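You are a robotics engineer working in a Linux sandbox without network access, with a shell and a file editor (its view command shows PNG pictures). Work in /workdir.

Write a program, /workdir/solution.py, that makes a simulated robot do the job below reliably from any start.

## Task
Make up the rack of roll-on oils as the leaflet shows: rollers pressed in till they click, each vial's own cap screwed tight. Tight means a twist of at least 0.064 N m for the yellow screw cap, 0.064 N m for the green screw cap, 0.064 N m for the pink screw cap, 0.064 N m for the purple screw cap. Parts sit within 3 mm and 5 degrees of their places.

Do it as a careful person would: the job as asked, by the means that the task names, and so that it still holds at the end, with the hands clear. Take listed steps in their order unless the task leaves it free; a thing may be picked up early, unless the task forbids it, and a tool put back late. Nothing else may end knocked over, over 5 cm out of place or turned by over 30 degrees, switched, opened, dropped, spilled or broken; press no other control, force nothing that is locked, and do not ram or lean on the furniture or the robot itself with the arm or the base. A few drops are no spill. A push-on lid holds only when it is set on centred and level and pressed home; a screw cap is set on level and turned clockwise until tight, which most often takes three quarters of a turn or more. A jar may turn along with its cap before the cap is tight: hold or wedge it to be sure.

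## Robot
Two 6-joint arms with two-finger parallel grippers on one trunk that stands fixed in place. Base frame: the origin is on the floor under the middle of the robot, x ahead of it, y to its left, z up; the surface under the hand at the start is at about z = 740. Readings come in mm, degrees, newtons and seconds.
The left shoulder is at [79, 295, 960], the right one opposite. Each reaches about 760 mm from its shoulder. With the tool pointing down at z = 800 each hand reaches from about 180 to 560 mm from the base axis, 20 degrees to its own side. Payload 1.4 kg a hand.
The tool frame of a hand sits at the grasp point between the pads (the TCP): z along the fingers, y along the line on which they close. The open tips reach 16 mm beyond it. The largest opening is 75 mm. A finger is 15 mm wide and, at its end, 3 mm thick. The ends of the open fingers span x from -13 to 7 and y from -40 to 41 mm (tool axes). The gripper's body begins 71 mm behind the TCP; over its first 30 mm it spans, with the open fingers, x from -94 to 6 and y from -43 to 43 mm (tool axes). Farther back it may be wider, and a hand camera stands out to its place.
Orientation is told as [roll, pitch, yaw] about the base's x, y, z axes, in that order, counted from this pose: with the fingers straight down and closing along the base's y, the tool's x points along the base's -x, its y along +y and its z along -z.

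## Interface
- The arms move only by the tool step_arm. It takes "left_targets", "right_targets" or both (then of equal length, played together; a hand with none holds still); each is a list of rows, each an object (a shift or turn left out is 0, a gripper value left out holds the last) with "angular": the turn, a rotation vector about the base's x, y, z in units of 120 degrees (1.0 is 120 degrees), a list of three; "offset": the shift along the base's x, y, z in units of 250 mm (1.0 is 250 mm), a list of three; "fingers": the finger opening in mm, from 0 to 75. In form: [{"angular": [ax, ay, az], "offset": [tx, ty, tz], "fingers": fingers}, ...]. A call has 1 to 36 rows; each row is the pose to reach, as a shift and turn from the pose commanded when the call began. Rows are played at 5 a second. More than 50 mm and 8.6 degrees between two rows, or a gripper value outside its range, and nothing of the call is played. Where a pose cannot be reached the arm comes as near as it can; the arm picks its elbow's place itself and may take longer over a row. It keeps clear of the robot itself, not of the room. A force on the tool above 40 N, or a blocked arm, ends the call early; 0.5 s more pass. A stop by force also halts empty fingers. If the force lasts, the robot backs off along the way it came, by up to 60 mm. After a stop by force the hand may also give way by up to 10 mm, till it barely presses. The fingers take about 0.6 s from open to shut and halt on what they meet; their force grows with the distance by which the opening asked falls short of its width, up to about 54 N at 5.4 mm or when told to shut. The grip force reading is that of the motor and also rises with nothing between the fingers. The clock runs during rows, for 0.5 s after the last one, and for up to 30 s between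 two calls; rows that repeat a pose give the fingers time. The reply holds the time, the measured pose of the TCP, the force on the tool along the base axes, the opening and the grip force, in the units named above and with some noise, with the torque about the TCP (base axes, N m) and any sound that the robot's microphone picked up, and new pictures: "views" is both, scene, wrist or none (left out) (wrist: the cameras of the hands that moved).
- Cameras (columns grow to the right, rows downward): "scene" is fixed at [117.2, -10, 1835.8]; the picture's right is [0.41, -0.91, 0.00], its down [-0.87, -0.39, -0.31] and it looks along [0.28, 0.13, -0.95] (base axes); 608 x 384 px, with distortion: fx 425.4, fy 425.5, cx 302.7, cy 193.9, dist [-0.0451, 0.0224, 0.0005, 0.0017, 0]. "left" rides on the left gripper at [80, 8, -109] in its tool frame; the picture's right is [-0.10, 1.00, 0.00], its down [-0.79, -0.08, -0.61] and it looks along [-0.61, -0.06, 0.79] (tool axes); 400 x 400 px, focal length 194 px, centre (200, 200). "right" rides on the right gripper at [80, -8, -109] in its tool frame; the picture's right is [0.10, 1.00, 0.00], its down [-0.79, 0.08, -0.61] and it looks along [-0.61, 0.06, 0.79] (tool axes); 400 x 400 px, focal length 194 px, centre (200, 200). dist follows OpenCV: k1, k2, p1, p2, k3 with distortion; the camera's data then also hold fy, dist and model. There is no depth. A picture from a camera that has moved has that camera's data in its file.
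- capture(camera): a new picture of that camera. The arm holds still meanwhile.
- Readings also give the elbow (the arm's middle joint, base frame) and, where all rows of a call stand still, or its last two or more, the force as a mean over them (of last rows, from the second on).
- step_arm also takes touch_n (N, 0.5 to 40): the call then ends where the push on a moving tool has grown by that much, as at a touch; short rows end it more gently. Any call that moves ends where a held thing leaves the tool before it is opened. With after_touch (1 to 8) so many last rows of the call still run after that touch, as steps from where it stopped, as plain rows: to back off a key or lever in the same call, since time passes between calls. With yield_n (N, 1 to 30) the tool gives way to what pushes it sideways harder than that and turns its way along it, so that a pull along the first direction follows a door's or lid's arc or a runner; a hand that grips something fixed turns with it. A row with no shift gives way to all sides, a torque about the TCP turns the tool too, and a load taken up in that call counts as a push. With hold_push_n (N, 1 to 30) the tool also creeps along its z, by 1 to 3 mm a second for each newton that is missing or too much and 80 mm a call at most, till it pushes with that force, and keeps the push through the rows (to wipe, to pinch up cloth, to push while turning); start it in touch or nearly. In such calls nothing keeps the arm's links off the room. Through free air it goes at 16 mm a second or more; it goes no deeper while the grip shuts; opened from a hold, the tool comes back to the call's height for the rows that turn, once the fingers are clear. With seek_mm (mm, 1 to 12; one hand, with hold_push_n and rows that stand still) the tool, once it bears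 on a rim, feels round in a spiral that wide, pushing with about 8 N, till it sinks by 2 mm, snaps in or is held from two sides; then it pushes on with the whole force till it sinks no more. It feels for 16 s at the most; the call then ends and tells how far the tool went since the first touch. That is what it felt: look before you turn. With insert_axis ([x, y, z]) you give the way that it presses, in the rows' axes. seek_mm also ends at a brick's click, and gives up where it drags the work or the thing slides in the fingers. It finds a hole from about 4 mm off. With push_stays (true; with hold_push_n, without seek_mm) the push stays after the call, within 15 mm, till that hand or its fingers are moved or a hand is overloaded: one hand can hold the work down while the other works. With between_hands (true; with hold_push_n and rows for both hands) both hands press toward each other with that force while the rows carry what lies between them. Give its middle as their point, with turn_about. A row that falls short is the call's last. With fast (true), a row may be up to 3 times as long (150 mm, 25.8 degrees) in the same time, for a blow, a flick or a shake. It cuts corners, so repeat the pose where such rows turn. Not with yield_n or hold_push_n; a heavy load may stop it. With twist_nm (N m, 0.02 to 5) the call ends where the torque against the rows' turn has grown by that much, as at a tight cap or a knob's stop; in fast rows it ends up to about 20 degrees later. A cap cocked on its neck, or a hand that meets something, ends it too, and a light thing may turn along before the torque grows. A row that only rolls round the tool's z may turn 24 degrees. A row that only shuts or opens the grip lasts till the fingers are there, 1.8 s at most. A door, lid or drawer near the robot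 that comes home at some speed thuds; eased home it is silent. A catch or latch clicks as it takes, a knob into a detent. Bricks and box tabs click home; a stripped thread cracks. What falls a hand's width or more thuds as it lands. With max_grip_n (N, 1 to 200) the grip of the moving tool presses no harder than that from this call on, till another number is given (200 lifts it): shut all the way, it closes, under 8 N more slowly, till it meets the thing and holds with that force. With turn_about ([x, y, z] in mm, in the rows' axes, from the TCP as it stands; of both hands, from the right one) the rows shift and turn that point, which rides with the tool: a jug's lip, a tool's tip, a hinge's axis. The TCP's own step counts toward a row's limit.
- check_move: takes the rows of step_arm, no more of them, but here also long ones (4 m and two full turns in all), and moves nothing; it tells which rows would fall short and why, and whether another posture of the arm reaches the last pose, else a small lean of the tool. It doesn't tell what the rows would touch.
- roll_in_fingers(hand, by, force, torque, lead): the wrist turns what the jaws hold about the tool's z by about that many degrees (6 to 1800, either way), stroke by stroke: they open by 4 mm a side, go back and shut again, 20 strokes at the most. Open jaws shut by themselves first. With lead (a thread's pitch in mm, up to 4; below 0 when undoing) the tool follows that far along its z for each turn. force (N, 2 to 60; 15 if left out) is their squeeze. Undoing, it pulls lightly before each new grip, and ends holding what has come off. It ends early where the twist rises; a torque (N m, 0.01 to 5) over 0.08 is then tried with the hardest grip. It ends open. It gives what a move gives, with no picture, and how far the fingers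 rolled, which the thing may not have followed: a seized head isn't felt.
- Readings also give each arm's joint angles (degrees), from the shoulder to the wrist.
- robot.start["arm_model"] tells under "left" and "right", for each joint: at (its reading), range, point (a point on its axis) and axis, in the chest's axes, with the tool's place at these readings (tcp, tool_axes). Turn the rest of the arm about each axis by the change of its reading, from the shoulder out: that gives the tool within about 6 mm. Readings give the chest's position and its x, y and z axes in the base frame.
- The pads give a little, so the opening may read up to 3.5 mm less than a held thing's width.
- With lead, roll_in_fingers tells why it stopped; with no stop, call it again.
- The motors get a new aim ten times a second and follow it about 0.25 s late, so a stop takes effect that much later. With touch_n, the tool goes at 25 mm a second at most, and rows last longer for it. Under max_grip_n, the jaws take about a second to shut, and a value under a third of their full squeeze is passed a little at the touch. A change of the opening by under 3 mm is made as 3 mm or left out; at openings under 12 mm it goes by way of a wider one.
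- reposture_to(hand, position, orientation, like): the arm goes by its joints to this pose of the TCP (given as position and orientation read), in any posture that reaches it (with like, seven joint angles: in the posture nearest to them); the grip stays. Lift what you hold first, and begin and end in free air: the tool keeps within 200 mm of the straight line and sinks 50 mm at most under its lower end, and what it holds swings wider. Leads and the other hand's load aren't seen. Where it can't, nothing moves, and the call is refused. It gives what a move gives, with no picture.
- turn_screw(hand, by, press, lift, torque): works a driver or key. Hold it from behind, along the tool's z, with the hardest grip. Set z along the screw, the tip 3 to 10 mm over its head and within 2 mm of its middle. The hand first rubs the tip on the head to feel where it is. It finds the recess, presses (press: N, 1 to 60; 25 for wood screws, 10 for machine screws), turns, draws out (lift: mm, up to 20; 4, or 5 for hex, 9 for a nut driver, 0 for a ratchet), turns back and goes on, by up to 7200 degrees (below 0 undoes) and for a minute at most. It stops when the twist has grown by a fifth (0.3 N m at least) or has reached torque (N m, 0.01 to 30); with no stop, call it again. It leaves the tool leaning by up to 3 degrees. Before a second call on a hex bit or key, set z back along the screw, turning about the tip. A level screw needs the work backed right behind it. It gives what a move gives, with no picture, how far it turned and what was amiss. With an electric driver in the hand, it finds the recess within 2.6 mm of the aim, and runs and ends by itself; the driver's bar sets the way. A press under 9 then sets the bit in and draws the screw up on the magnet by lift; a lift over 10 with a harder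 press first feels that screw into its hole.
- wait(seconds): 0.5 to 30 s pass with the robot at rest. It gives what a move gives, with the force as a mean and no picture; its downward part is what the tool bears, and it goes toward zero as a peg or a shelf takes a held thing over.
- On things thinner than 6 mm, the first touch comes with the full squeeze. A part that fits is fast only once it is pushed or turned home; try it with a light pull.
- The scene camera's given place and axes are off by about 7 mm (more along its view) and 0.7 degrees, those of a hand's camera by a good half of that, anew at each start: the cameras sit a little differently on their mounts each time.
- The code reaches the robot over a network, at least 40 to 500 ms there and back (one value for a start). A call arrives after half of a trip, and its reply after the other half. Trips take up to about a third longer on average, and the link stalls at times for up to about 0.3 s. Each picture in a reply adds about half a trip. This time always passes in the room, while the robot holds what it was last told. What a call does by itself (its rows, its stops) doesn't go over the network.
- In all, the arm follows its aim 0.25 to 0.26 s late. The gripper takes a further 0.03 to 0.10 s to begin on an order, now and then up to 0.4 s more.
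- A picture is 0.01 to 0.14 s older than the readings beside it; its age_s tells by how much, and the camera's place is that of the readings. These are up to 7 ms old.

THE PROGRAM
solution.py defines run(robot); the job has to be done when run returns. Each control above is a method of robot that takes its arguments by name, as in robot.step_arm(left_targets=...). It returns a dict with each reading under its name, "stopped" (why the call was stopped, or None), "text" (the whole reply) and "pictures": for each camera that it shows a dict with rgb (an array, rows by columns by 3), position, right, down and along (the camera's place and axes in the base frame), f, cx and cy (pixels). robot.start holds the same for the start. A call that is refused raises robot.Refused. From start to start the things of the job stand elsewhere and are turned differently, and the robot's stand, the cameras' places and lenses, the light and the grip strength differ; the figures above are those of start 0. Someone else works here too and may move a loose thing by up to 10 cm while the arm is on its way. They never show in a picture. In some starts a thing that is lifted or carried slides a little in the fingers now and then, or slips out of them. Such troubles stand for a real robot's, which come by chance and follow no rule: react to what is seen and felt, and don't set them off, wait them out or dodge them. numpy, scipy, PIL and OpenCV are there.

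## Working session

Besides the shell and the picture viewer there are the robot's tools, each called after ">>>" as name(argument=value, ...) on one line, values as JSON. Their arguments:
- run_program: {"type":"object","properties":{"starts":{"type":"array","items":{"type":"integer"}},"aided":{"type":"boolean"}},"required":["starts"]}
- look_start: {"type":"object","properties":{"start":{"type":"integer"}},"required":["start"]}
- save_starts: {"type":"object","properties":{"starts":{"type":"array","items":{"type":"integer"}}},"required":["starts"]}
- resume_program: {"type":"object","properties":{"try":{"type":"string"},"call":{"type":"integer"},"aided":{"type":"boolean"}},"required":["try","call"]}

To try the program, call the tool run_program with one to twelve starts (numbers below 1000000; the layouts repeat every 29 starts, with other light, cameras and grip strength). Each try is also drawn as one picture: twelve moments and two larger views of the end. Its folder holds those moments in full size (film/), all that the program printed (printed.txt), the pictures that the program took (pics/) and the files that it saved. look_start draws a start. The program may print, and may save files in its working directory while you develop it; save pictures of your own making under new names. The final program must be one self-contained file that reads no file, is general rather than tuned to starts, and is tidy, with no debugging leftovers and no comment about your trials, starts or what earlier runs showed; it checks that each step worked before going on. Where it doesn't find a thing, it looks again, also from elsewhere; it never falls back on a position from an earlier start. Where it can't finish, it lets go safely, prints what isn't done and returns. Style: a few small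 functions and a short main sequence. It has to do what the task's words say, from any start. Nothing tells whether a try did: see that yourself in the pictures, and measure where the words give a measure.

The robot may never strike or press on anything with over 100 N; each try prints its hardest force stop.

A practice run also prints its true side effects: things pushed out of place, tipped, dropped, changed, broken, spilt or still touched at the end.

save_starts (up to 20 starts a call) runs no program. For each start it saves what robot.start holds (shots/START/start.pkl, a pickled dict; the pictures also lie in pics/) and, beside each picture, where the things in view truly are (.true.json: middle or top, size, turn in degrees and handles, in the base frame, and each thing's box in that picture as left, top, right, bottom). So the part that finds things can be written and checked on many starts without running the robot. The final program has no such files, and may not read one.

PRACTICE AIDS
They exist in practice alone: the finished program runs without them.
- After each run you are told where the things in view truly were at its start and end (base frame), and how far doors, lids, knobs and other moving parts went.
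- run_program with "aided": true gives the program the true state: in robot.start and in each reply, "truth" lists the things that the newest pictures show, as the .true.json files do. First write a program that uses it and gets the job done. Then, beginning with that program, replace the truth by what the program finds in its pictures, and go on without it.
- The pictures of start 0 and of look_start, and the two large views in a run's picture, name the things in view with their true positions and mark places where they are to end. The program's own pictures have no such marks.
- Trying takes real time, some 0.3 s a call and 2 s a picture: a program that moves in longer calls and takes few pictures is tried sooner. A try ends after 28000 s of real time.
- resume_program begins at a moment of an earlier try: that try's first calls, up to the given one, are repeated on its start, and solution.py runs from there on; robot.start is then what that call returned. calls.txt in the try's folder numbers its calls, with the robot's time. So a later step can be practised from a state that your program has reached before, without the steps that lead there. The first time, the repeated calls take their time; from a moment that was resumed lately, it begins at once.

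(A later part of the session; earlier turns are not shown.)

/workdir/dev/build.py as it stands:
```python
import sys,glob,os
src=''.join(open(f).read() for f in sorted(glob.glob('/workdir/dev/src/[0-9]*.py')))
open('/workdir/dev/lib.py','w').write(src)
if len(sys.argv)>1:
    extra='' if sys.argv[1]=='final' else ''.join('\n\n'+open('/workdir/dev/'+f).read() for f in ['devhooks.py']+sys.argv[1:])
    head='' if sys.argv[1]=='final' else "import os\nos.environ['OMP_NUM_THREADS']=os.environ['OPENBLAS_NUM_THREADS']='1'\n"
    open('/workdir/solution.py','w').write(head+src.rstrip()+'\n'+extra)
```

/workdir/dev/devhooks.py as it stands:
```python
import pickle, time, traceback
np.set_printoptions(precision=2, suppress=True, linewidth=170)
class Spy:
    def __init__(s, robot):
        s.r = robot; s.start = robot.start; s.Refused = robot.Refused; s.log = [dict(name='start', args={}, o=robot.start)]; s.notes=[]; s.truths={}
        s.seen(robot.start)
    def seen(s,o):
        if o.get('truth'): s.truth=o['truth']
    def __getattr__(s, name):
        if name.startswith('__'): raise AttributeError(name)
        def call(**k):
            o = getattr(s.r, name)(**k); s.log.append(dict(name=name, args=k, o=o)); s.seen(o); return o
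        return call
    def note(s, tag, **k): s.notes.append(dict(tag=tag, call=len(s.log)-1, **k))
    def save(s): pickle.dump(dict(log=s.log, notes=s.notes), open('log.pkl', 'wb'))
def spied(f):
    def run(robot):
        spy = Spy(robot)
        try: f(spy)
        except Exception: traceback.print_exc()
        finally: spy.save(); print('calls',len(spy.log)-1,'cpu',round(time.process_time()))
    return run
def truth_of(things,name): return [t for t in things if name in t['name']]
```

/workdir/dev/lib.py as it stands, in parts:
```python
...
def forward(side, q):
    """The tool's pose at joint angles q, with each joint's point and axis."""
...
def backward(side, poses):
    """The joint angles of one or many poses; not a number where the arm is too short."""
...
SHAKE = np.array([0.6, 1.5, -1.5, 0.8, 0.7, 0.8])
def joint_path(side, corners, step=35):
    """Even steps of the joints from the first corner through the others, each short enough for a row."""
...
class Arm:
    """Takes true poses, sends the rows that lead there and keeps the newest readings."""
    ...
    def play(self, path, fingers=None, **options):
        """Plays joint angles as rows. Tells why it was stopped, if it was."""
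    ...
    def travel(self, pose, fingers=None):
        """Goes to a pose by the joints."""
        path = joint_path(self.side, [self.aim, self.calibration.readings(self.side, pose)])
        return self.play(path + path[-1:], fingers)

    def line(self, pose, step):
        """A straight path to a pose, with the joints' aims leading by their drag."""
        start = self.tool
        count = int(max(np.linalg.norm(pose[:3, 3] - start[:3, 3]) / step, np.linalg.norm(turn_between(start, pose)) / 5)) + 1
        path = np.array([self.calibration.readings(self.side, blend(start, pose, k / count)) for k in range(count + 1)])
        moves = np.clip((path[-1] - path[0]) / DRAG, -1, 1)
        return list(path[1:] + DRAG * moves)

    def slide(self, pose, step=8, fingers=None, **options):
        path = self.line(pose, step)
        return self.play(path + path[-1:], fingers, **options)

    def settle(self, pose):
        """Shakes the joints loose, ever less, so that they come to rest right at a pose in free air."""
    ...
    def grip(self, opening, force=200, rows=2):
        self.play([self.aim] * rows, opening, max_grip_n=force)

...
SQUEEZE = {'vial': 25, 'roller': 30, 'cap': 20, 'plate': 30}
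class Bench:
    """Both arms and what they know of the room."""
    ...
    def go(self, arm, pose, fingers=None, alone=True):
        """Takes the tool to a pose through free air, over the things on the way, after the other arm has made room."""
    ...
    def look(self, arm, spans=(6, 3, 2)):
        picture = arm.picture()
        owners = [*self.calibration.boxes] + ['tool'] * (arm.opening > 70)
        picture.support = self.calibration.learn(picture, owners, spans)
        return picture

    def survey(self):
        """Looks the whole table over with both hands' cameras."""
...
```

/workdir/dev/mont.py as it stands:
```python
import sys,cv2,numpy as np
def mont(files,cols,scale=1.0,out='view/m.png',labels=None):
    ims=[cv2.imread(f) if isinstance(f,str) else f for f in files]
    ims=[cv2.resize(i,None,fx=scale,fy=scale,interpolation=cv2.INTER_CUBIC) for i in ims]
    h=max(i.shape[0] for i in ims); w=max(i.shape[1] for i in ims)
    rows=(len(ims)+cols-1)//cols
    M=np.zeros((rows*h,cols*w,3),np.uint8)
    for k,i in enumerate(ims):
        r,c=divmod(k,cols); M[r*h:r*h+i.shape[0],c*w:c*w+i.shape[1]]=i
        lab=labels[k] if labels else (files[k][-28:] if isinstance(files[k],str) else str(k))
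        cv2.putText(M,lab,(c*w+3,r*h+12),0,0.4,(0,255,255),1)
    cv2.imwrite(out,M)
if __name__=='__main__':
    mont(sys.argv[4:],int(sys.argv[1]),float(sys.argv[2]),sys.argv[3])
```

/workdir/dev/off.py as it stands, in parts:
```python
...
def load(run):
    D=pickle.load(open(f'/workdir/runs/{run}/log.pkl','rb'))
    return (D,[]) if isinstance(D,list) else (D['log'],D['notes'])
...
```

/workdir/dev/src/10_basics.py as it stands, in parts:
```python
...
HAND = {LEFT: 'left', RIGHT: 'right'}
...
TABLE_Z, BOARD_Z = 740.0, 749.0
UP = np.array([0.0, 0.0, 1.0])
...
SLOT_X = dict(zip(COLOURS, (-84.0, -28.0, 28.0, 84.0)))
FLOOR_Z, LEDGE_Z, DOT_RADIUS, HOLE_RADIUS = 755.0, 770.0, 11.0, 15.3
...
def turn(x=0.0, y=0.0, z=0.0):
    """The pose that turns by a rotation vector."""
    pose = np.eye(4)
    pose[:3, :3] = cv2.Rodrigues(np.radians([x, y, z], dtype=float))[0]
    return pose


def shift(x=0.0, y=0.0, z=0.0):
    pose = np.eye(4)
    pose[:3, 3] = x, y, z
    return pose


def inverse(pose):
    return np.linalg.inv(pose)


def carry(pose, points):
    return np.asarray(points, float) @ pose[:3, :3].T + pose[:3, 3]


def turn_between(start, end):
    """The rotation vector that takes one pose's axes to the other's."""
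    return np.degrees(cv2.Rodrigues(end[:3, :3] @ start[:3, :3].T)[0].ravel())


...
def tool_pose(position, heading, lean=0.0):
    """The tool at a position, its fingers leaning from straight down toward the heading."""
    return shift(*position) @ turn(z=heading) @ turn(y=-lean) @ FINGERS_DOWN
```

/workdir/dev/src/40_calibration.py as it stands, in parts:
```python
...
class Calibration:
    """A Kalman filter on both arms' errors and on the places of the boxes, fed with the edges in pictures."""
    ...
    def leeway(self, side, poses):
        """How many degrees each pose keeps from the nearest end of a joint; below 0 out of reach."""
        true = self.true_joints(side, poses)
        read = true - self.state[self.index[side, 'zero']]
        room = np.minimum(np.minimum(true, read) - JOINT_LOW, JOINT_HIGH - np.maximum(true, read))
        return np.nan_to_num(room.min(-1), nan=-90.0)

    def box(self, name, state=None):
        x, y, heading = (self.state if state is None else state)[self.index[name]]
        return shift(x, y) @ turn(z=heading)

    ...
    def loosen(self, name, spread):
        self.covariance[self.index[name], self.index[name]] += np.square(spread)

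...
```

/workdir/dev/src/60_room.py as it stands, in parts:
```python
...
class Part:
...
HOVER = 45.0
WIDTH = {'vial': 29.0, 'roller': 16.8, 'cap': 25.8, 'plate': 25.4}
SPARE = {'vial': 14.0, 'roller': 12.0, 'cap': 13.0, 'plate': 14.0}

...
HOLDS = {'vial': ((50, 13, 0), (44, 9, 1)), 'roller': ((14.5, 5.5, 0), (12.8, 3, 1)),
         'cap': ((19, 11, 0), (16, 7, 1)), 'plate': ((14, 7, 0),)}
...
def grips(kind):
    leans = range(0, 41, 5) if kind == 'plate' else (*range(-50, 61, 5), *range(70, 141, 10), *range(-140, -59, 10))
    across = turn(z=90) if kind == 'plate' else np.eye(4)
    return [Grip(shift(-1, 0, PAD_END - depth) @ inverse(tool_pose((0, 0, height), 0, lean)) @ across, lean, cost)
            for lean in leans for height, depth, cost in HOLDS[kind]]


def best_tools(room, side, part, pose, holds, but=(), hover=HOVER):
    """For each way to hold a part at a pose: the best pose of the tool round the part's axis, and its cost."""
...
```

```bash
cd /workdir/dev; sed -i "s/'cap': 25.8, 'plate': 25.4}/'cap': 25.8, 'plate': 31.0}/; s/'cap': 13.0, 'plate': 14.0}/'cap': 13.0, 'plate': 19.0}/; s/range(0, 41, 5) if kind == 'plate'/range(0, 46, 5) if kind == 'plate'/" src/60_room.py
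cat >> devhooks.py <<'E'
import io
def checkpoint(robot,name,obj):
    class P(pickle.Pickler):
        def persistent_id(s,o):
            if o is robot: return 'robot'
        def reducer_override(s,o):
            if isinstance(o,type) and o.__name__ in globals() and globals()[o.__name__] is o and o.__module__ not in ('builtins','numpy','dataclasses','functools'): return str,('CLASS:'+o.__name__,)
            t=type(o)
            if t.__name__ in globals() and globals()[t.__name__] is t and t.__name__ not in('Spy',) and hasattr(o,'__dict__'): return NotImplemented
            return NotImplemented
    class Q(pickle.Pickler):
        def persistent_id(s,o):
            if o is robot: return 'robot'
            if isinstance(o,type) and globals().get(o.__name__) is o: return 'class '+o.__name__
    n=len(robot.log)-1+getattr(robot,'base',0) if 'base' in robot.__dict__ else len(robot.log)-1
    with open(f'cp_{name}.pkl','wb') as f: Q(f).dump(obj)
    print('checkpoint',name,'call',sum(e['name']!='capture' for e in robot.log)-1,'of',len(robot.log)-1)
def restore(robot,path):
    class U(pickle.Unpickler):
        def persistent_load(s,k): return robot if k=='robot' else globals()[k[6:]]
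    return U(open(path,'rb')).load()
def said(arm):
    skip=('time_s','left_','right_','chest','left joints','right joints')
    return ' | '.join(l for l in arm.reply['text'].split('\n') if l and not l.startswith(skip))
E
python3 - <<'E'
s=open('/workdir/dev/devhooks.py').read()
a=s.index("    class P(pickle.Pickler):");b=s.index("    class Q(")
s=s[:a]+s[b:]
s=s.replace("    n=len(robot.log)-1+getattr(robot,'base',0) if 'base' in robot.__dict__ else len(robot.log)-1\n","")
open('/workdir/dev/devhooks.py','w').write(s)
E
cat > mech.py <<'E'
def true_frame(b,T):
    tb=truth_of(T,'board')[0];B=b.calibration.box('board');return B@inverse(shift(*tb['centre'][:2])@turn(z=tb['yaw']+(180 if B[1,0]>0 else 0)))
def load_truth(b,T):
    W=b.W=true_frame(b,T)
    for t in T:
        for kind,key in (('vial','vial'),('cap','cap'),('roller','roller insert')):
            if key in t['name']: b.room.parts.append(Part(kind,t['name'].split()[0] if kind!='roller' else 'white',W@shift(*t['centre'][:2],t['foot_top_z'][0])))
def show(b,tag,arm,ref=None):
    t=arm.tool;lag=forward(arm.side,arm.aim)[0][:3,3]-forward(arm.side,arm.q)[0][:3,3]
    print(tag,'err' if ref is not None else 'at',t[:3,3]-(ref[:3,3] if ref is not None else 0),turn_between(ref,t) if ref is not None else '','lag',lag.round(1),'F',arm.force.round(1),'open',arm.opening,said(arm))
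def snap(b,arm,tag):
    p=b.look(arm);b.robot.note(tag,side=arm.side,camera=p.camera,tool=p.tool,W=b.W,boxes={k:b.calibration.box(k) for k in b.calibration.boxes},hold=b.hold,held=b.held and (b.held.kind,b.held.colour));return p
def tr(b,name):
    for t in truth_of(b.robot.truth,name): print('   TRUE',t['name'],t['centre'],t['yaw'],t['tilt'],{k:v for k,v in t.items() if k not in('name','centre','yaw','tilt','size','foot_top_z','box')})
def plan(b,part,target,but=(),sides=(1,-1),ideal=0,weight=1/20):
    G=grips(part.kind);best=None
    for s in sides:
        t0,c0=best_tools(b.room,s,part,part.pose,[g.hold for g in G]);t1,c1=best_tools(b.room,s,part,target,[g.hold for g in G],but)
        c=c0+c1+np.array([g.cost+((g.lean-ideal)*weight)**2 for g in G]);k=c.argmin()
        if best is None or c[k]<best[0]: best=c[k],b.arms[s],G[k]
    print('plan',part.name,round(best[0],1),best[1].name,best[2].lean);return best[1:]
def tool_for(b,arm,part,pose,hold,but=()):
    t,c=best_tools(b.room,arm.side,part,pose,[hold],but);return t[0]
def pick(b,arm,part,g,refresh=None):
    tool=tool_for(b,arm,part,part.pose,g.hold);b.go(arm,shift(z=HOVER)@tool,75)
    if refresh: refresh(0)
    snap(b,arm,'prepick')
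    if refresh: refresh(1)
    tool=tool_for(b,arm,part,part.pose,g.hold);arm.settle(shift(z=HOVER)@tool)
    arm.slide(tool,fingers=WIDTH[part.kind]+SPARE[part.kind]);show(b,' down',arm,tool)
    before=arm.tool;arm.grip(0,SQUEEZE[part.kind],6);show(b,' grip',arm,tool)
    hold=inverse(arm.tool)@part.pose;c=carry(hold,UP*HOLDS[part.kind][0][0]);hold=shift(y=-c[1])@hold
    b.held,b.hold=part,hold;arm.slide(shift(z=HOVER)@arm.tool,15);snap(b,arm,'held')
def release(b,arm,by=None):
    part=b.held;part.pose=arm.tool@b.hold;arm.aim=arm.q;arm.grip(arm.opening+(by or SPARE[part.kind]),rows=3);b.held=None;arm.slide(shift(z=HOVER)@arm.tool,12)
def slot(b,colour,z): return b.calibration.box('base')@shift(SLOT_X[colour],0,z)
def find(b,kind,colour): return [p for p in b.room.parts if p.kind==kind and p.colour==colour]
E
cat > exp2.py <<'E'
@spied
def run(robot):
    b=Bench(robot);c=b.calibration;b.survey();load_truth(b,list({t['name']+str(t['centre']):t for t in robot.start['truth']}.values()))
    print([(n,(inverse(b.W)@c.box(n))[:2,3]) for n in c.boxes]);checkpoint(robot,'survey',b)
    plate=Part('plate','plate',c.box('plate')@shift(z=BOARD_Z))
    arm,g=plan(b,plate,c.box('base')@shift(z=LEDGE_Z),('base',),ideal=20)
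    def refresh(k):
        if k==0:c.loosen('plate',(3,3,1))
        plate.pose=c.box('plate')@shift(z=BOARD_Z)
    tool=tool_for(b,arm,plate,plate.pose,g.hold);b.go(arm,shift(z=130,x=-40)@tool,75);c.loosen('plate',(3,3,1));snap(b,arm,'plate')
    pick(b,arm,plate,g,refresh);c.boxes.discard('plate');tr(b,'plate')
    tool=tool_for(b,arm,plate,c.box('base')@shift(z=LEDGE_Z),b.hold,('base',));b.go(arm,shift(z=60)@tool);c.loosen('base',(1,1,.3));snap(b,arm,'over')
    tool=tool_for(b,arm,plate,c.box('base')@shift(z=LEDGE_Z),b.hold,('base',));arm.settle(shift(z=25)@tool);show(b,'hover',arm,shift(z=25)@tool);snap(b,arm,'over');tr(b,'plate');tr(b,'base')
    checkpoint(robot,'plate_hover',b)
    arm.slide(shift(z=10)@tool,5);show(b,'10',arm,tool);snap(b,arm,'over');tr(b,'plate')
    arm.slide(shift(z=-3)@tool,3);show(b,'in',arm,tool);snap(b,arm,'in');tr(b,'plate');tr(b,'base')
    arm.play([arm.aim]*3,hold_push_n=8,seek_mm=3,insert_axis=[0,0,-1]);show(b,'seek',arm,tool);snap(b,arm,'in');tr(b,'plate');tr(b,'base')
    release(b,arm);snap(b,arm,'after');tr(b,'plate');tr(b,'base');checkpoint(robot,'plate_done',b)
E
python3 build.py mech.py exp2.py
```

```text
(no output)
```

>>> run_program(starts=[28], aided=true)

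```text
start 28: the program ran to its end; ended at 129 s after 53 calls; force stops 0; side effects: none; picture: runs/010_start28/film.png
truly, at the start (base frame, mm): bamboo base middle [445.0, 30.0, 763.0], turned -90.0 degrees; hole plate middle [545.0, 40.0, 756.0], turned -90.0 degrees; yellow oil vial middle [525.0, 210.0, 786.0], turned -90.0 degrees; green oil vial middle [411.0, 339.0, 786.0], turned -59.0 degrees; pink oil vial middle [600.0, 328.0, 786.0], turned -46.0 degrees; purple oil vial middle [420.0, 206.0, 786.0], turned -40.0 degrees; roller insert middle [618.0, -87.0, 760.0], turned 93.0 degrees; yellow screw cap middle [606.0, -308.0, 763.0], turned -82.0 degrees; roller insert middle [646.0, -4.0, 751.0], turned -80.0 degrees; green screw cap middle [499.0, -285.0, 763.0], turned 17.0 degrees; roller insert middle [388.0, -128.0, 760.0], turned 17.0 degrees; pink screw cap middle [451.0, -155.0, 763.0], turned -93.0 degrees; roller insert middle [622.0, -235.0, 760.0], turned -133.0 degrees; purple screw cap middle [307.0, -231.0, 754.0], turned -36.0 degrees; oil board middle [505.0, 30.0, 744.0], turned -90.0 degrees; roller block middle [560.0, -198.0, 755.0], turned -90.0 degrees
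truly, at the end (base frame, mm): bamboo base middle [416.0, 41.0, 763.0], turned -88.0 degrees; hole plate middle [415.0, 42.0, 778.0], turned -88.0 degrees; yellow oil vial middle [525.0, 210.0, 786.0], turned -90.0 degrees; pink oil vial middle [600.0, 328.0, 786.0], turned -46.0 degrees; purple oil vial middle [420.0, 206.0, 786.0], turned -40.0 degrees; roller insert middle [618.0, -87.0, 760.0], turned 93.0 degrees; yellow screw cap middle [606.0, -308.0, 763.0], turned -82.0 degrees; roller insert middle [646.0, -4.0, 751.0], turned -80.0 degrees; green screw cap middle [499.0, -285.0, 763.0], turned 17.0 degrees; roller insert middle [388.0, -128.0, 760.0], turned 17.0 degrees; pink screw cap middle [451.0, -155.0, 763.0], turned -92.0 degrees; roller insert middle [622.0, -235.0, 760.0], turned -133.0 degrees; purple screw cap middle [307.0, -231.0, 754.0], turned -36.0 degrees; oil board middle [505.0, 30.0, 744.0], turned -90.0 degrees; roller block middle [560.0, -198.0, 755.0], turned -90.0 degrees; oil leaflet middle [811.0, 86.0, 873.0], turned -84.0 degrees
[('plate', array([545.33,  39.88])), ('board', array([505.,  30.])), ('block', array([ 560.91, -198.41])), ('base', array([445.  ,  29.93]))]
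checkpoint survey call 14 of 26
plan plate 0.4 left 25
 down err [-1.05 -0.56 -0.89] [-0.05 -0.13 -0.08] lag [-1.3  0.2 -3.6] F [-1.   0.3 -0.1] open 49.9 
 grip err [-1.79 -1.06 -3.52] [-0.04  0.27  0.02] lag [-0.5  0.7 -1. ] F [-1.4  1.1  0.2] open 24.7 
   TRUE hole plate [542.0, 42.0, 796.0] -90.0 1 {}
hover err [-0.12 -0.14  2.16] [-0.24 -0.17  0.24] lag [0. 0. 0.] F [0.8 0.  0. ] open 24.7 
   TRUE hole plate [444.0, 30.0, 806.0] -90.0 0 {}
   TRUE bamboo base [445.0, 30.0, 763.0] -90.0 0 {}
checkpoint plate_hover call 27 of 44
10 err [-1.37  1.31  8.86] [ 0.27  0.19 -0.13] lag [-0.7 -0.5 -2.8] F [-1.9  1.4 -0.5] open 24.7 
   TRUE hole plate [442.0, 32.0, 786.0] -90.0 0 {}
in err [0.06 0.6  5.75] [0.01 0.02 0.04] lag [ -2.2   0.2 -12.7] F [-1.5  1.4  4.6] open 24.7 
   TRUE hole plate [443.0, 30.0, 784.0] -90.0 0 {}
   TRUE bamboo base [445.0, 30.0, 763.0] -90.0 0 {}
seek err [ 0.65 -0.11 -4.25] [ -3.75 -10.16   0.26] lag [-3.5  1.4 -1.6] F [-0.9  0.3  8.2] open 25.5 the left tool went since the first touch: [2.5, -1.0, -8.4]
   TRUE hole plate [446.0, 29.0, 778.0] -90.0 0 {}
   TRUE bamboo base [446.0, 29.0, 763.0] -90.0 0 {}
   TRUE hole plate [415.0, 42.0, 778.0] -88.0 0 {}
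   TRUE bamboo base [416.0, 41.0, 763.0] -88.0 0 {}
checkpoint plate_done call 32 of 53
calls 53 cpu 7
```

```bash
cd /workdir/dev; cat > lg.py <<'E'
import sys,pickle,numpy as np
D=pickle.load(open(f'/workdir/runs/{sys.argv[1]}/log.pkl','rb'));L=D['log'];a,b=int(sys.argv[2]),int(sys.argv[3]) if len(sys.argv)>3 else None
for i,e in list(enumerate(L))[a:b]:
    o=e['o'];k=e['args']
    if e['name']=='capture':print(i,'capture',k['camera']);continue
    h='left' if 'left_targets' in k or k.get('hand')=='left' else 'right'
    rows=k.get(h+'_targets');d=f"{len(rows)}r {np.round(np.array(rows[-1]['offset'])*250,1)} {np.round(np.array(rows[-1]['angular'])*120,1)} f{rows[-1].get('fingers')}" if rows else ''
    extra=' | '.join(l for l in o['text'].split('\n') if l and not l.startswith(('time_s','left_','right_','chest','left joints','right joints')))
    print(i,o['time_s'],e['name'][:4],h[0],d,{a:b for a,b in k.items() if 'targets' not in a},'->',o[h+'_position'],o[h+'_orientation'],o[h+'_ft_force'],o[h+'_wrist_torque'],o[h+'_grip_width'],o[h+'_grip_force'],extra)
E
python3 lg.py 010_start28 31; cd ..; python3 dev/mont.py 4 1.2 view/m.png $(ls runs/010_start28/pics/*.png | tail -8)
```

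```text
31 capture left
32 69.7 step l 17r [ 1.3  1.  -0.2] [-0.   0.   0.1] fNone {} -> [543.9, 43.3, 812.7] [1.1, -23.3, -1.6] [-0.2, 0.1, -0.3] [0.0, -0.03, 0.01] 74.9 0.0 
33 73.9 step l 17r [-0.1 -0.2  1.4] [ 0.   0.  -0.1] fNone {} -> [542.6, 43.1, 812.8] [1.2, -23.0, -1.9] [-0.4, -0.4, 0.2] [-0.02, 0.0, -0.01] 74.9 0.2 
34 78.1 step l 17r [1.2 0.  1.3] [-0.1 -0.3  0.1] fNone {} -> [544.9, 43.5, 817.7] [1.1, -23.5, -1.7] [-0.7, -0.1, 0.3] [-0.01, 0.02, -0.02] 74.9 0.1 
35 80.6 step l 8r [ -3.8  -1.2 -53.2] [ 0.2  0.6 -0.1] f50.0 {} -> [542.4, 42.1, 768.1] [1.1, -23.4, -1.8] [-1.0, 0.3, -0.1] [-0.02, 0.01, -0.01] 49.9 0.0 
36 83.6 step l 6r [0. 0. 0.] [0. 0. 0.] f0.0 {'max_grip_n': 30} -> [541.6, 41.6, 765.5] [1.1, -23.0, -1.7] [-1.2, 0.3, 0.2] [-0.05, 0.01, -0.05] 24.7 26.7 
37 85.4 step l 5r [ 2.3 -0.5 50.7] [-0.4 -0.4  0.1] fNone {} -> [540.4, 43.2, 805.7] [1.5, -22.3, -1.9] [-0.3, -0.7, -1.2] [-0.04, 0.03, -0.02] 24.7 26.8 
38 capture left
39 87.9 step l 5r [-101.5   -9.5   32.1] [ 0.3  0.4 -0. ] fNone {} -> [441.1, 32.1, 842.0] [1.5, -22.3, -2.3] [4.4, -3.6, -0.9] [0.03, 0.02, 0.02] 24.7 27.2 
40 capture left
41 92.7 step l 17r [ -0.5  -0.8 -34.2] [-0.1 -0.1 -0.1] fNone {} -> [438.9, 31.5, 809.6] [1.5, -22.4, -2.0] [-3.8, 2.6, -0.1] [0.01, -0.02, -0.01] 24.7 26.7 
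42 97.0 step l 17r [2.5 0.  3.5] [-0.3 -0.6  0. ] fNone {} -> [441.8, 32.4, 811.4] [1.4, -23.1, -2.1] [-1.1, -0.8, -1.3] [0.01, 0.02, 0.0] 24.7 27.0 
43 101.2 step l 17r [-0.4 -0.9  1.7] [-0.2  0.1  0.2] fNone {} -> [441.3, 31.4, 815.2] [0.9, -23.2, -1.5] [0.8, 0.0, 0.0] [-0.02, 0.01, -0.01] 24.7 26.9 
44 capture left
45 103.6 step l 5r [ -2.8   0.7 -21.9] [ 0.6  0.6 -0.6] fNone {} -> [439.2, 32.6, 796.1] [1.5, -22.7, -2.2] [-1.9, 1.4, -0.5] [0.01, 0.02, 0.0] 24.7 27.1 
46 capture left
47 106.0 step l 5r [ -0.1  -0.2 -12.8] [-0.2 -0.   0.4] fNone {} -> [440.6, 31.7, 793.2] [1.2, -22.9, -1.9] [-1.5, 1.4, 4.6] [0.08, 0.16, -0.03] 24.7 26.9 
48 capture left
49 123.9 step l 3r [0. 0. 0.] [0. 0. 0.] fNone {'hold_push_n': 8, 'seek_mm': 3, 'insert_axis': [0, 0, -1]} -> [441.9, 30.5, 782.1] [-3.0, -33.2, 0.4] [1.7, -1.7, 10.5] [0.45, 0.1, 0.05] 25.5 30.3 the left tool went since the first touch: [2.5, -1.0, -8.4]
50 capture left
51 126.1 step l 3r [0. 0. 0.] [0. 0. 0.] f44.5 {'max_grip_n': 200} -> [439.4, 29.4, 780.2] [-3.5, -32.5, 0.5] [0.9, -1.5, 6.0] [0.19, 0.06, -0.05] 44.2 0.0 
52 127.9 step l 5r [ 0.2 -1.4 47.3] [-0.7  0.4 -0.2] fNone {} -> [406.0, 49.2, 792.3] [0.6, -24.5, -1.7] [1.5, 0.0, -1.0] [0.01, -0.02, 0.02] 44.5 0.1 
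53 capture left
```

View /workdir/view/m.png

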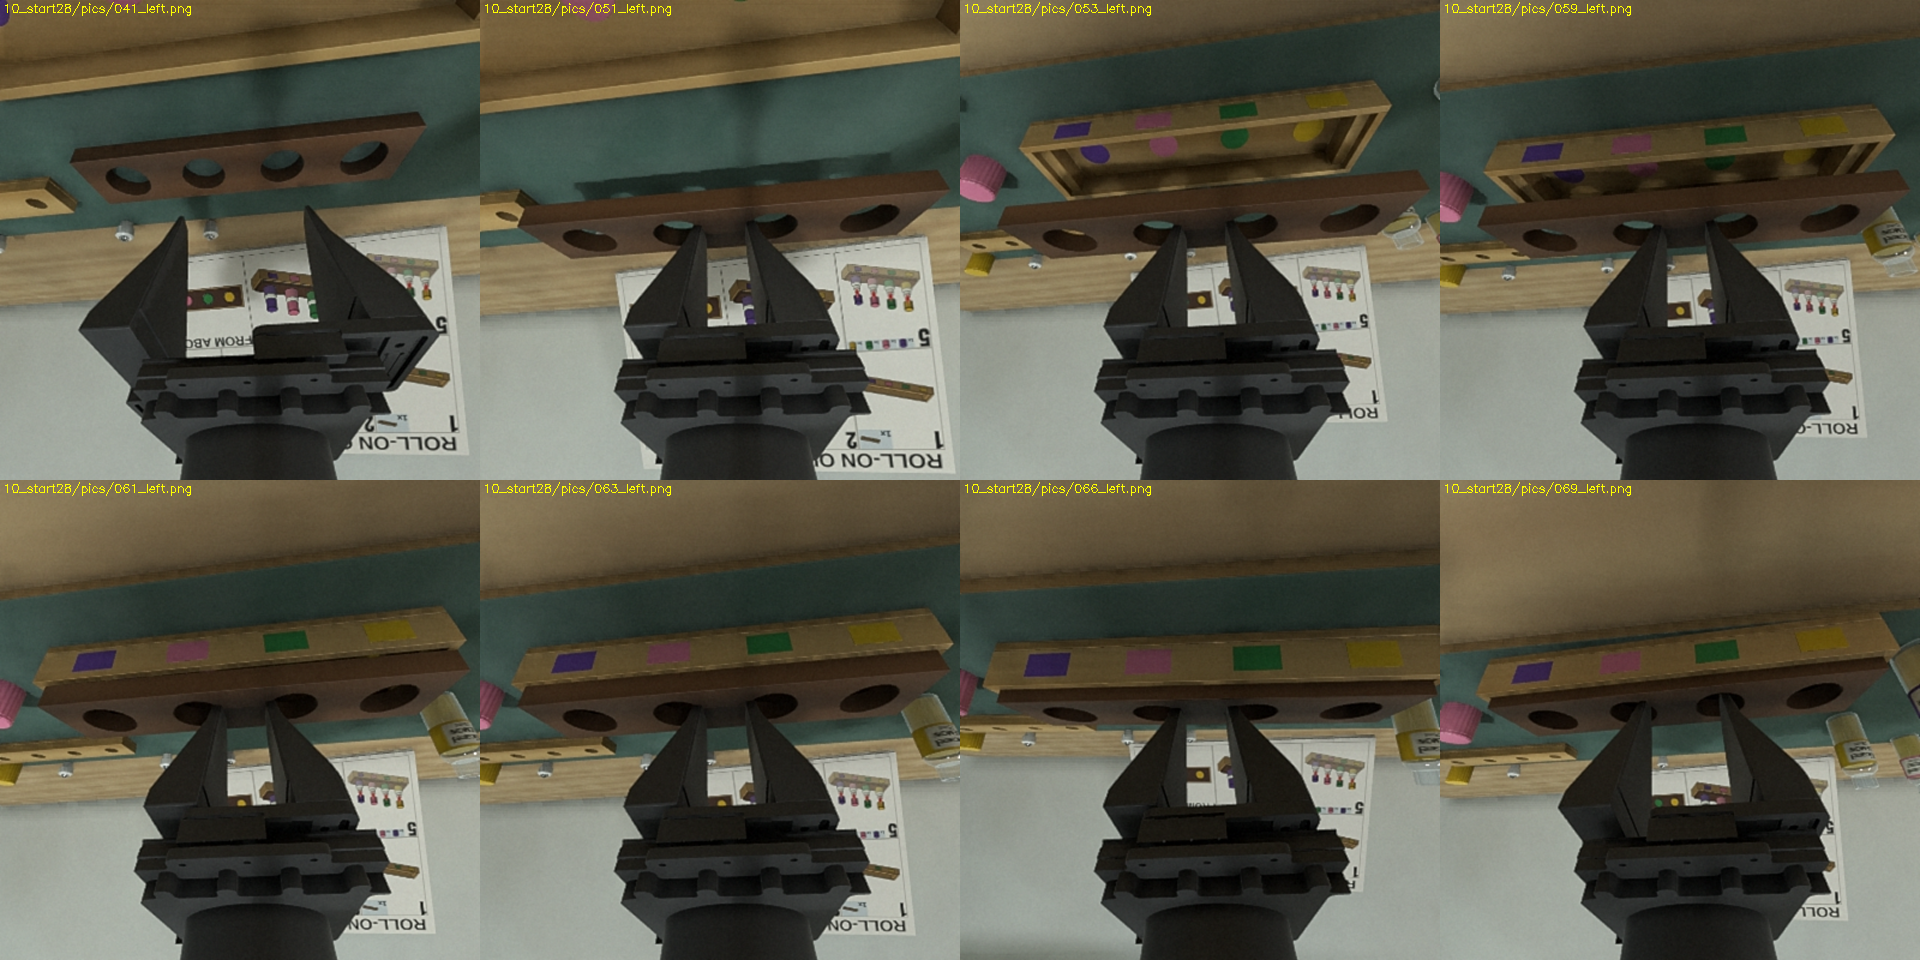

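```bash
cd /workdir/dev
cat > exp3.py <<'E'
@spied
def run(robot):
    c=Calibration();rng=np.random.default_rng(int(robot.start['left_position'][0]*10));arms={s:Arm(robot,s,c) for s in HAND};D=[]
    for s,a in arms.items():
        a.note(robot.reposture_to(hand=a.name,position=[230,500*s,960],orientation=[0,0,50*s]));print(said(a),a.reply[a.name+'_position']);a.aim=backward(s,tool_pose((230,500*s,960),50*s))
    for s,a in arms.items():
        def do(tag,path):
            q0,aim0=a.q,a.aim;a.play(path);D.append(dict(tag=tag,side=s,q0=q0,aim0=aim0,path=np.array(path),q=a.q,aim=a.aim,F=a.force,M=np.array(a.reply[a.name+'_wrist_torque']),said=said(a)))
        for k in range(14):
            while True:
                P=tool_pose((rng.uniform(330,560),s*rng.uniform(0,300),rng.uniform(905,930)),rng.uniform(-50,50),rng.uniform(0,35))
                if c.leeway(s,P)>10:break
            q=backward(s,P);sg=rng.choice([-1,1],6);down=backward(s,shift(z=-40)@P)-q
            if k%2: sg[1:4]=np.sign(down[1:4])
            do('far',joint_path(s,[a.aim,q-sg*2.5]))
            n=[2,4,8][k%3];do(f'appr{n}',list(np.linspace(q-sg*2.5,q,n+1)[1:])+[q])
            n=[4,8,16][(k//2)%3];path=[backward(s,shift(z=-40*i/n)@P) for i in range(1,n+1)];do(f'down{n}',path+path[-1:])
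            do('hold',[a.aim]*6)
            q=a.aim;amp=[.7,1,1.4][k%3];per=1+k%2
            do(f'dither{amp}_{per}',[q+amp*SHAKE*(-1)**(i//per)*(1-i/16) for i in range(17)])
        a.travel(tool_pose((230,500*s,960),50*s))
    pickle.dump(D,open('ident.pkl','wb'))
E
python3 build.py exp3.py
```

```text
(no output)
```

>>> run_program(starts=[28,0,7])

```text
start 28: the program ran to its end; ended at 380 s after 144 calls; force stops 0; side effects: none; picture: runs/011_start28/film.png
truly, at the start (base frame, mm): bamboo base middle [445.0, 30.0, 763.0], turned -90.0 degrees; hole plate middle [545.0, 40.0, 756.0], turned -90.0 degrees; yellow oil vial middle [525.0, 210.0, 786.0], turned -90.0 degrees; green oil vial middle [411.0, 339.0, 786.0], turned -59.0 degrees; pink oil vial middle [600.0, 328.0, 786.0], turned -46.0 degrees; purple oil vial middle [420.0, 206.0, 786.0], turned -40.0 degrees; roller insert middle [618.0, -87.0, 760.0], turned 93.0 degrees; yellow screw cap middle [606.0, -308.0, 763.0], turned -82.0 degrees; roller insert middle [646.0, -4.0, 751.0], turned -80.0 degrees; green screw cap middle [499.0, -285.0, 763.0], turned 17.0 degrees; roller insert middle [388.0, -128.0, 760.0], turned 17.0 degrees; pink screw cap middle [451.0, -155.0, 763.0], turned -93.0 degrees; roller insert middle [622.0, -235.0, 760.0], turned -133.0 degrees; purple screw cap middle [307.0, -231.0, 754.0], turned -36.0 degrees; oil board middle [505.0, 30.0, 744.0], turned -90.0 degrees; roller block middle [560.0, -198.0, 755.0], turned -90.0 degrees
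truly, at the end (base frame, mm): bamboo base middle [445.0, 30.0, 763.0], turned -90.0 degrees; hole plate middle [545.0, 40.0, 756.0], turned -90.0 degrees; yellow oil vial middle [525.0, 210.0, 786.0], turned -90.0 degrees; green oil vial middle [411.0, 339.0, 786.0], turned -59.0 degrees; pink oil vial middle [600.0, 328.0, 786.0], turned -46.0 degrees; purple oil vial middle [420.0, 206.0, 786.0], turned -40.0 degrees; roller insert middle [618.0, -87.0, 760.0], turned 93.0 degrees; yellow screw cap middle [606.0, -308.0, 763.0], turned -82.0 degrees; roller insert middle [646.0, -4.0, 751.0], turned -80.0 degrees; green screw cap middle [499.0, -285.0, 763.0], turned 17.0 degrees; roller insert middle [388.0, -128.0, 760.0], turned 17.0 degrees; pink screw cap middle [451.0, -155.0, 763.0], turned -93.0 degrees; roller insert middle [622.0, -235.0, 760.0], turned -133.0 degrees; purple screw cap middle [307.0, -231.0, 754.0], turned -36.0 degrees
 [231.3, 503.4, 959.0]
 [231.1, -500.9, 961.9]
calls 144 cpu 1

start 0: the program ran to its end; ended at 372 s after 144 calls; force stops 0; side effects: none; picture: runs/011_start0/film.png
truly, at the start (base frame, mm): bamboo base middle [445.0, 180.0, 763.0], turned -90.0 degrees; hole plate middle [545.0, 190.0, 756.0], turned -90.0 degrees; yellow oil vial middle [449.0, 343.0, 786.0], turned 5.0 degrees; green oil vial middle [436.0, 510.0, 786.0], turned 180.0 degrees; pink oil vial middle [560.0, 422.0, 786.0], turned -50.0 degrees; purple oil vial middle [345.0, 548.0, 754.0], turned -92.0 degrees; roller insert middle [614.0, 27.0, 760.0], turned 141.0 degrees; yellow screw cap middle [652.0, -51.0, 753.0], turned -89.0 degrees; roller insert middle [621.0, 168.0, 760.0], turned -127.0 degrees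; green screw cap middle [349.0, 7.0, 753.0], turned 92.0 degrees; roller insert middle [614.0, -113.0, 760.0], turned -22.0 degrees; pink screw cap middle [506.0, -123.0, 763.0], turned 4.0 degrees; roller insert middle [656.0, -164.0, 748.0], turned 71.0 degrees; purple screw cap middle [319.0, -41.0, 754.0], turned 16.0 degrees; oil board middle [505.0, 180.0, 744.0], turned -90.0 degrees; roller block middle [560.0, -48.0, 755.0], turned -90.0 degrees
truly, at the end (base frame, mm): bamboo base middle [445.0, 180.0, 763.0], turned -90.0 degrees; hole plate middle [545.0, 190.0, 756.0], turned -90.0 degrees; yellow oil vial middle [449.0, 343.0, 786.0], turned 5.0 degrees; green oil vial middle [436.0, 510.0, 786.0], turned 180.0 degrees; pink oil vial middle [560.0, 422.0, 786.0], turned -50.0 degrees; purple oil vial middle [345.0, 548.0, 754.0], turned -92.0 degrees; roller insert middle [614.0, 27.0, 760.0], turned 141.0 degrees; yellow screw cap middle [652.0, -51.0, 753.0], turned -89.0 degrees; roller insert middle [621.0, 168.0, 760.0], turned -127.0 degrees; green screw cap middle [349.0, 7.0, 753.0], turned 92.0 degrees; roller insert middle [614.0, -113.0, 760.0], turned -22.0 degrees; pink screw cap middle [506.0, -123.0, 763.0], turned 4.0 degrees; roller insert middle [656.0, -164.0, 748.0], turned 71.0 degrees; purple screw cap middle [319.0, -41.0, 754.0], turned 16.0 degrees
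 [231.5, 499.3, 959.5]
 [229.7, -501.2, 959.8]
calls 144 cpu 1

start 7: the program ran to its end; ended at 360 s after 144 calls; force stops 0; side effects: none; picture: runs/011_start7/film.png
truly, at the start (base frame, mm): bamboo base middle [499.0, 82.0, 763.0], turned -91.0 degrees; hole plate middle [599.0, 90.0, 756.0], turned -91.0 degrees; yellow oil vial middle [452.0, 378.0, 786.0], turned 143.0 degrees; green oil vial middle [451.0, 311.0, 786.0], turned 105.0 degrees; pink oil vial middle [678.0, 384.0, 786.0], turned -91.0 degrees; purple oil vial middle [446.0, 255.0, 786.0], turned -144.0 degrees; roller insert middle [664.0, 11.0, 760.0], turned 155.0 degrees; yellow screw cap middle [530.0, -148.0, 763.0], turned -26.0 degrees; roller insert middle [692.0, 125.0, 748.0], turned -48.0 degrees; green screw cap middle [668.0, -207.0, 763.0], turned 111.0 degrees; roller insert middle [545.0, -92.0, 760.0], turned -108.0 degrees; pink screw cap middle [539.0, -239.0, 763.0], turned -57.0 degrees; roller insert middle [487.0, -69.0, 760.0], turned -127.0 degrees; purple screw cap middle [452.0, -208.0, 763.0], turned 58.0 degrees; oil board middle [559.0, 81.0, 744.0], turned -91.0 degrees
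truly, at the end (base frame, mm): bamboo base middle [499.0, 82.0, 763.0], turned -91.0 degrees; hole plate middle [599.0, 90.0, 756.0], turned -91.0 degrees; yellow oil vial middle [452.0, 378.0, 786.0], turned 143.0 degrees; green oil vial middle [451.0, 311.0, 786.0], turned 105.0 degrees; pink oil vial middle [678.0, 384.0, 786.0], turned -91.0 degrees; purple oil vial middle [446.0, 255.0, 786.0], turned -144.0 degrees; roller insert middle [664.0, 11.0, 760.0], turned 155.0 degrees; yellow screw cap middle [530.0, -148.0, 763.0], turned -26.0 degrees; roller insert middle [692.0, 125.0, 748.0], turned -48.0 degrees; green screw cap middle [668.0, -207.0, 763.0], turned 111.0 degrees; roller insert middle [545.0, -92.0, 760.0], turned -108.0 degrees; pink screw cap middle [539.0, -239.0, 763.0], turned -57.0 degrees; roller insert middle [487.0, -69.0, 760.0], turned -127.0 degrees; purple screw cap middle [452.0, -208.0, 763.0], turned 58.0 degrees
 [230.3, 502.3, 959.8]
 [230.5, -500.8, 961.6]
calls 144 cpu 1
```

```bash
cd /workdir/dev; cat > t17.py <<'E'
from off import *
def jac(side,q):
    T,J=forward(side,q);return np.c_[np.cross(J[:,1],T[:3,3]-J[:,0])/1000,J[:,1]]
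if __name__=='__main__':
  for run in ['28','0','7']:
    D=pickle.load(open(f'/workdir/runs/011_start{run}/ident.pkl','rb'))
    for s in (1,-1):
        E=[d for d in D if d['side']==s];lag=np.array([d['aim']-d['q'] for d in E]);tau=np.array([-jac(s,d['q'])@np.r_[d['F'],d['M']] for d in E])
        K=[np.polyfit(np.radians(lag[:,j]),tau[:,j],1) for j in range(6)]
        print(run,s,'K',np.array(K)[:,0].round(0),'bias',np.array(K)[:,1].round(2),'res',np.array([np.std(tau[:,j]-np.polyval(K[j],np.radians(lag[:,j]))) for j in range(6)]))
        A=[d for d in E if d['tag'].startswith('appr')];sg=np.array([np.sign(d['aim']-d['aim0']) for d in A]);l=np.array([d['aim']-d['q'] for d in A])
        fit=np.array([np.polyfit(sg[:,j],l[:,j],1) for j in range(6)]);res=l-sg*fit[:,0]-fit[:,1]
        print('   appr lag',fit[:,0],'off',fit[:,1],'res',res.std(0),'by n',[ (n,np.round((l*sg)[[d['tag']==f'appr{n}' for d in A]].mean(0),2)) for n in (2,8)])
        H=[d for d in E if d['tag']=='hold'];print('   hold drift',np.abs([d['q']-d['q0'] for d in H]).max(0))
  D=sum([pickle.load(open(f'/workdir/runs/011_start{run}/ident.pkl','rb')) for run in ['28','0','7']],[])
  for tag in sorted({d['tag'] for d in D if d['tag'].startswith('dith')}):
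    E=[d for d in D if d['tag']==tag];l=np.array([d['aim']-d['q'] for d in E]);e=np.array([forward(d['side'],d['q'])[0][:3,3]-forward(d['side'],d['aim'])[0][:3,3] for d in E])
    print(tag,len(E),'mean',l.mean(0),'sd',l.std(0),'rms mm',np.sqrt((e**2).mean(0)))
  import cv2
  im=np.full((600,1500,3),255,np.uint8)
  for d in D:
    if d['tag'].startswith('down'):
        for j in (1,2,3):
            x=(d['aim']-d['q0'])[j];y=(d['aim']-d['q'])[j]
            cv2.circle(im,(int((j-1)*500+250+x*25),int(300-y*200)),3,{'down4':(0,0,255),'down8':(0,160,0),'down16':(255,0,0)}[d['tag']],-1)
  for j in range(3):cv2.line(im,(j*500+250,0),(j*500+250,600),(0,0,0))
  for y in (100,200,300,400,500):cv2.line(im,(0,y),(1500,y),(180,180,180))
  cv2.imwrite('/workdir/view/m.png',im)
E
python3 t17.py
```

```text
28 1 K [ 9. -2.  0. 34.  3.  4.] bias [-0.01  0.03  0.05  0.11  0.01  0.  ] res [0.22 0.37 0.64 0.51 0.08 0.08]
   appr lag [0.15 0.42 0.15 0.23 0.27 0.15] off [-0.   -0.07 -0.06 -0.01  0.   -0.07] res [0.08 0.16 0.23 0.13 0.09 0.14] by n [(2, array([0.13, 0.43, 0.21, 0.28, 0.27, 0.08])), (8, array([0.15, 0.45, 0.15, 0.29, 0.23, 0.16]))]
   hold drift [0.04 0.12 0.21 0.2  0.07 0.07]
28 -1 K [12.  4. 59.  3.  0.  4.] bias [-0.05  0.04 -0.02  0.03  0.02 -0.  ] res [0.22 0.41 0.65 0.51 0.09 0.05]
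   appr lag [0.16 0.39 0.22 0.14 0.24 0.15] off [ 0.03 -0.14  0.02 -0.05  0.03 -0.03] res [0.09 0.26 0.26 0.23 0.12 0.17] by n [(2, array([0.17, 0.44, 0.31, 0.28, 0.3 , 0.13])), (8, array([ 0.1 ,  0.37,  0.1 , -0.04,  0.22,  0.21]))]
   hold drift [0.05 0.07 0.09 0.14 0.06 0.06]
0 1 K [ 21. -13.  44. -32.   2.   5.] bias [-0.02  0.05 -0.05 -0.05  0.01 -0.01] res [0.19 0.38 0.59 0.51 0.07 0.06]
   appr lag [0.14 0.36 0.05 0.28 0.29 0.18] off [-0.02  0.02 -0.09  0.08 -0.06 -0.02] res [0.07 0.27 0.48 0.21 0.09 0.12] by n [(2, array([ 0.1 ,  0.42, -0.23,  0.37,  0.29,  0.18])), (8, array([0.15, 0.34, 0.22, 0.14, 0.26, 0.13]))]
   hold drift [0.14 0.1  0.23 0.23 0.03 0.09]
0 -1 K [  5.  -7.  45. -20.   0.   4.] bias [-0.02 -0.01 -0.06 -0.07  0.01 -0.  ] res [0.21 0.32 0.54 0.42 0.08 0.06]
   appr lag [ 0.17  0.35 -0.01  0.09  0.3   0.19] off [-0.03 -0.01 -0.02  0.04 -0.06 -0.  ] res [0.07 0.22 0.24 0.17 0.14 0.08] by n [(2, array([0.18, 0.26, 0.07, 0.09, 0.33, 0.17])), (8, array([0.22, 0.42, 0.07, 0.2 , 0.17, 0.18]))]
   hold drift [0.02 0.08 0.12 0.17 0.04 0.08]
7 1 K [ 23.   5.  12. -10.   1.   3.] bias [ 0.03 -0.02 -0.06 -0.06 -0.   -0.  ] res [0.19 0.31 0.57 0.39 0.08 0.05]
   appr lag [0.18 0.33 0.28 0.21 0.27 0.19] off [ 0.04  0.01 -0.2   0.14  0.05  0.06] res [0.09 0.17 0.24 0.2  0.16 0.15] by n [(2, array([0.16, 0.47, 0.1 , 0.03, 0.3 , 0.24])), (8, array([0.09, 0.33, 0.07, 0.09, 0.23, 0.17]))]
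   hold drift [0.05 0.08 0.08 0.09 0.11 0.1 ]
7 -1 K [27. 12. 26.  3. -4.  4.] bias [ 0.04 -0.01  0.03  0.   -0.02  0.  ] res [0.2  0.24 0.41 0.31 0.08 0.04]
   appr lag [0.17 0.34 0.09 0.12 0.24 0.22] off [-0.06 -0.03 -0.08  0.04 -0.04 -0.  ] res [0.12 0.19 0.29 0.21 0.14 0.15] by n [(2, array([ 0.1 ,  0.39, -0.15,  0.1 ,  0.25,  0.16])), (8, array([0.18, 0.32, 0.09, 0.04, 0.2 , 0.28]))]
   hold drift [0.06 0.03 0.07 0.08 0.03 0.05]
dither0.7_1 18 mean [-0.   -0.08 -0.02 -0.04  0.04  0.02] sd [0.04 0.09 0.19 0.19 0.07 0.1 ] rms mm [0.56 0.39 0.92]
dither0.7_2 12 mean [-0.01 -0.08  0.06 -0.07 -0.   -0.03] sd [0.06 0.12 0.15 0.17 0.12 0.12] rms mm [0.42 0.52 0.8 ]
dither1.4_1 12 mean [-0.02 -0.12  0.07 -0.13 -0.03  0.  ] sd [0.06 0.06 0.08 0.1  0.08 0.09] rms mm [0.62 0.21 0.7 ]
dither1.4_2 12 mean [ 0.01 -0.04  0.04 -0.02  0.02 -0.03] sd [0.1  0.2  0.25 0.24 0.15 0.16] rms mm [0.45 0.34 1.04]
dither1_1 12 mean [ 0.02 -0.12  0.05 -0.11  0.07  0.03] sd [0.04 0.11 0.17 0.14 0.09 0.09] rms mm [0.55 0.36 0.69]
dither1_2 18 mean [-0.01 -0.03 -0.06 -0.01 -0.01 -0.01] sd [0.06 0.14 0.17 0.15 0.1  0.14] rms mm [0.47 0.35 0.97]
```

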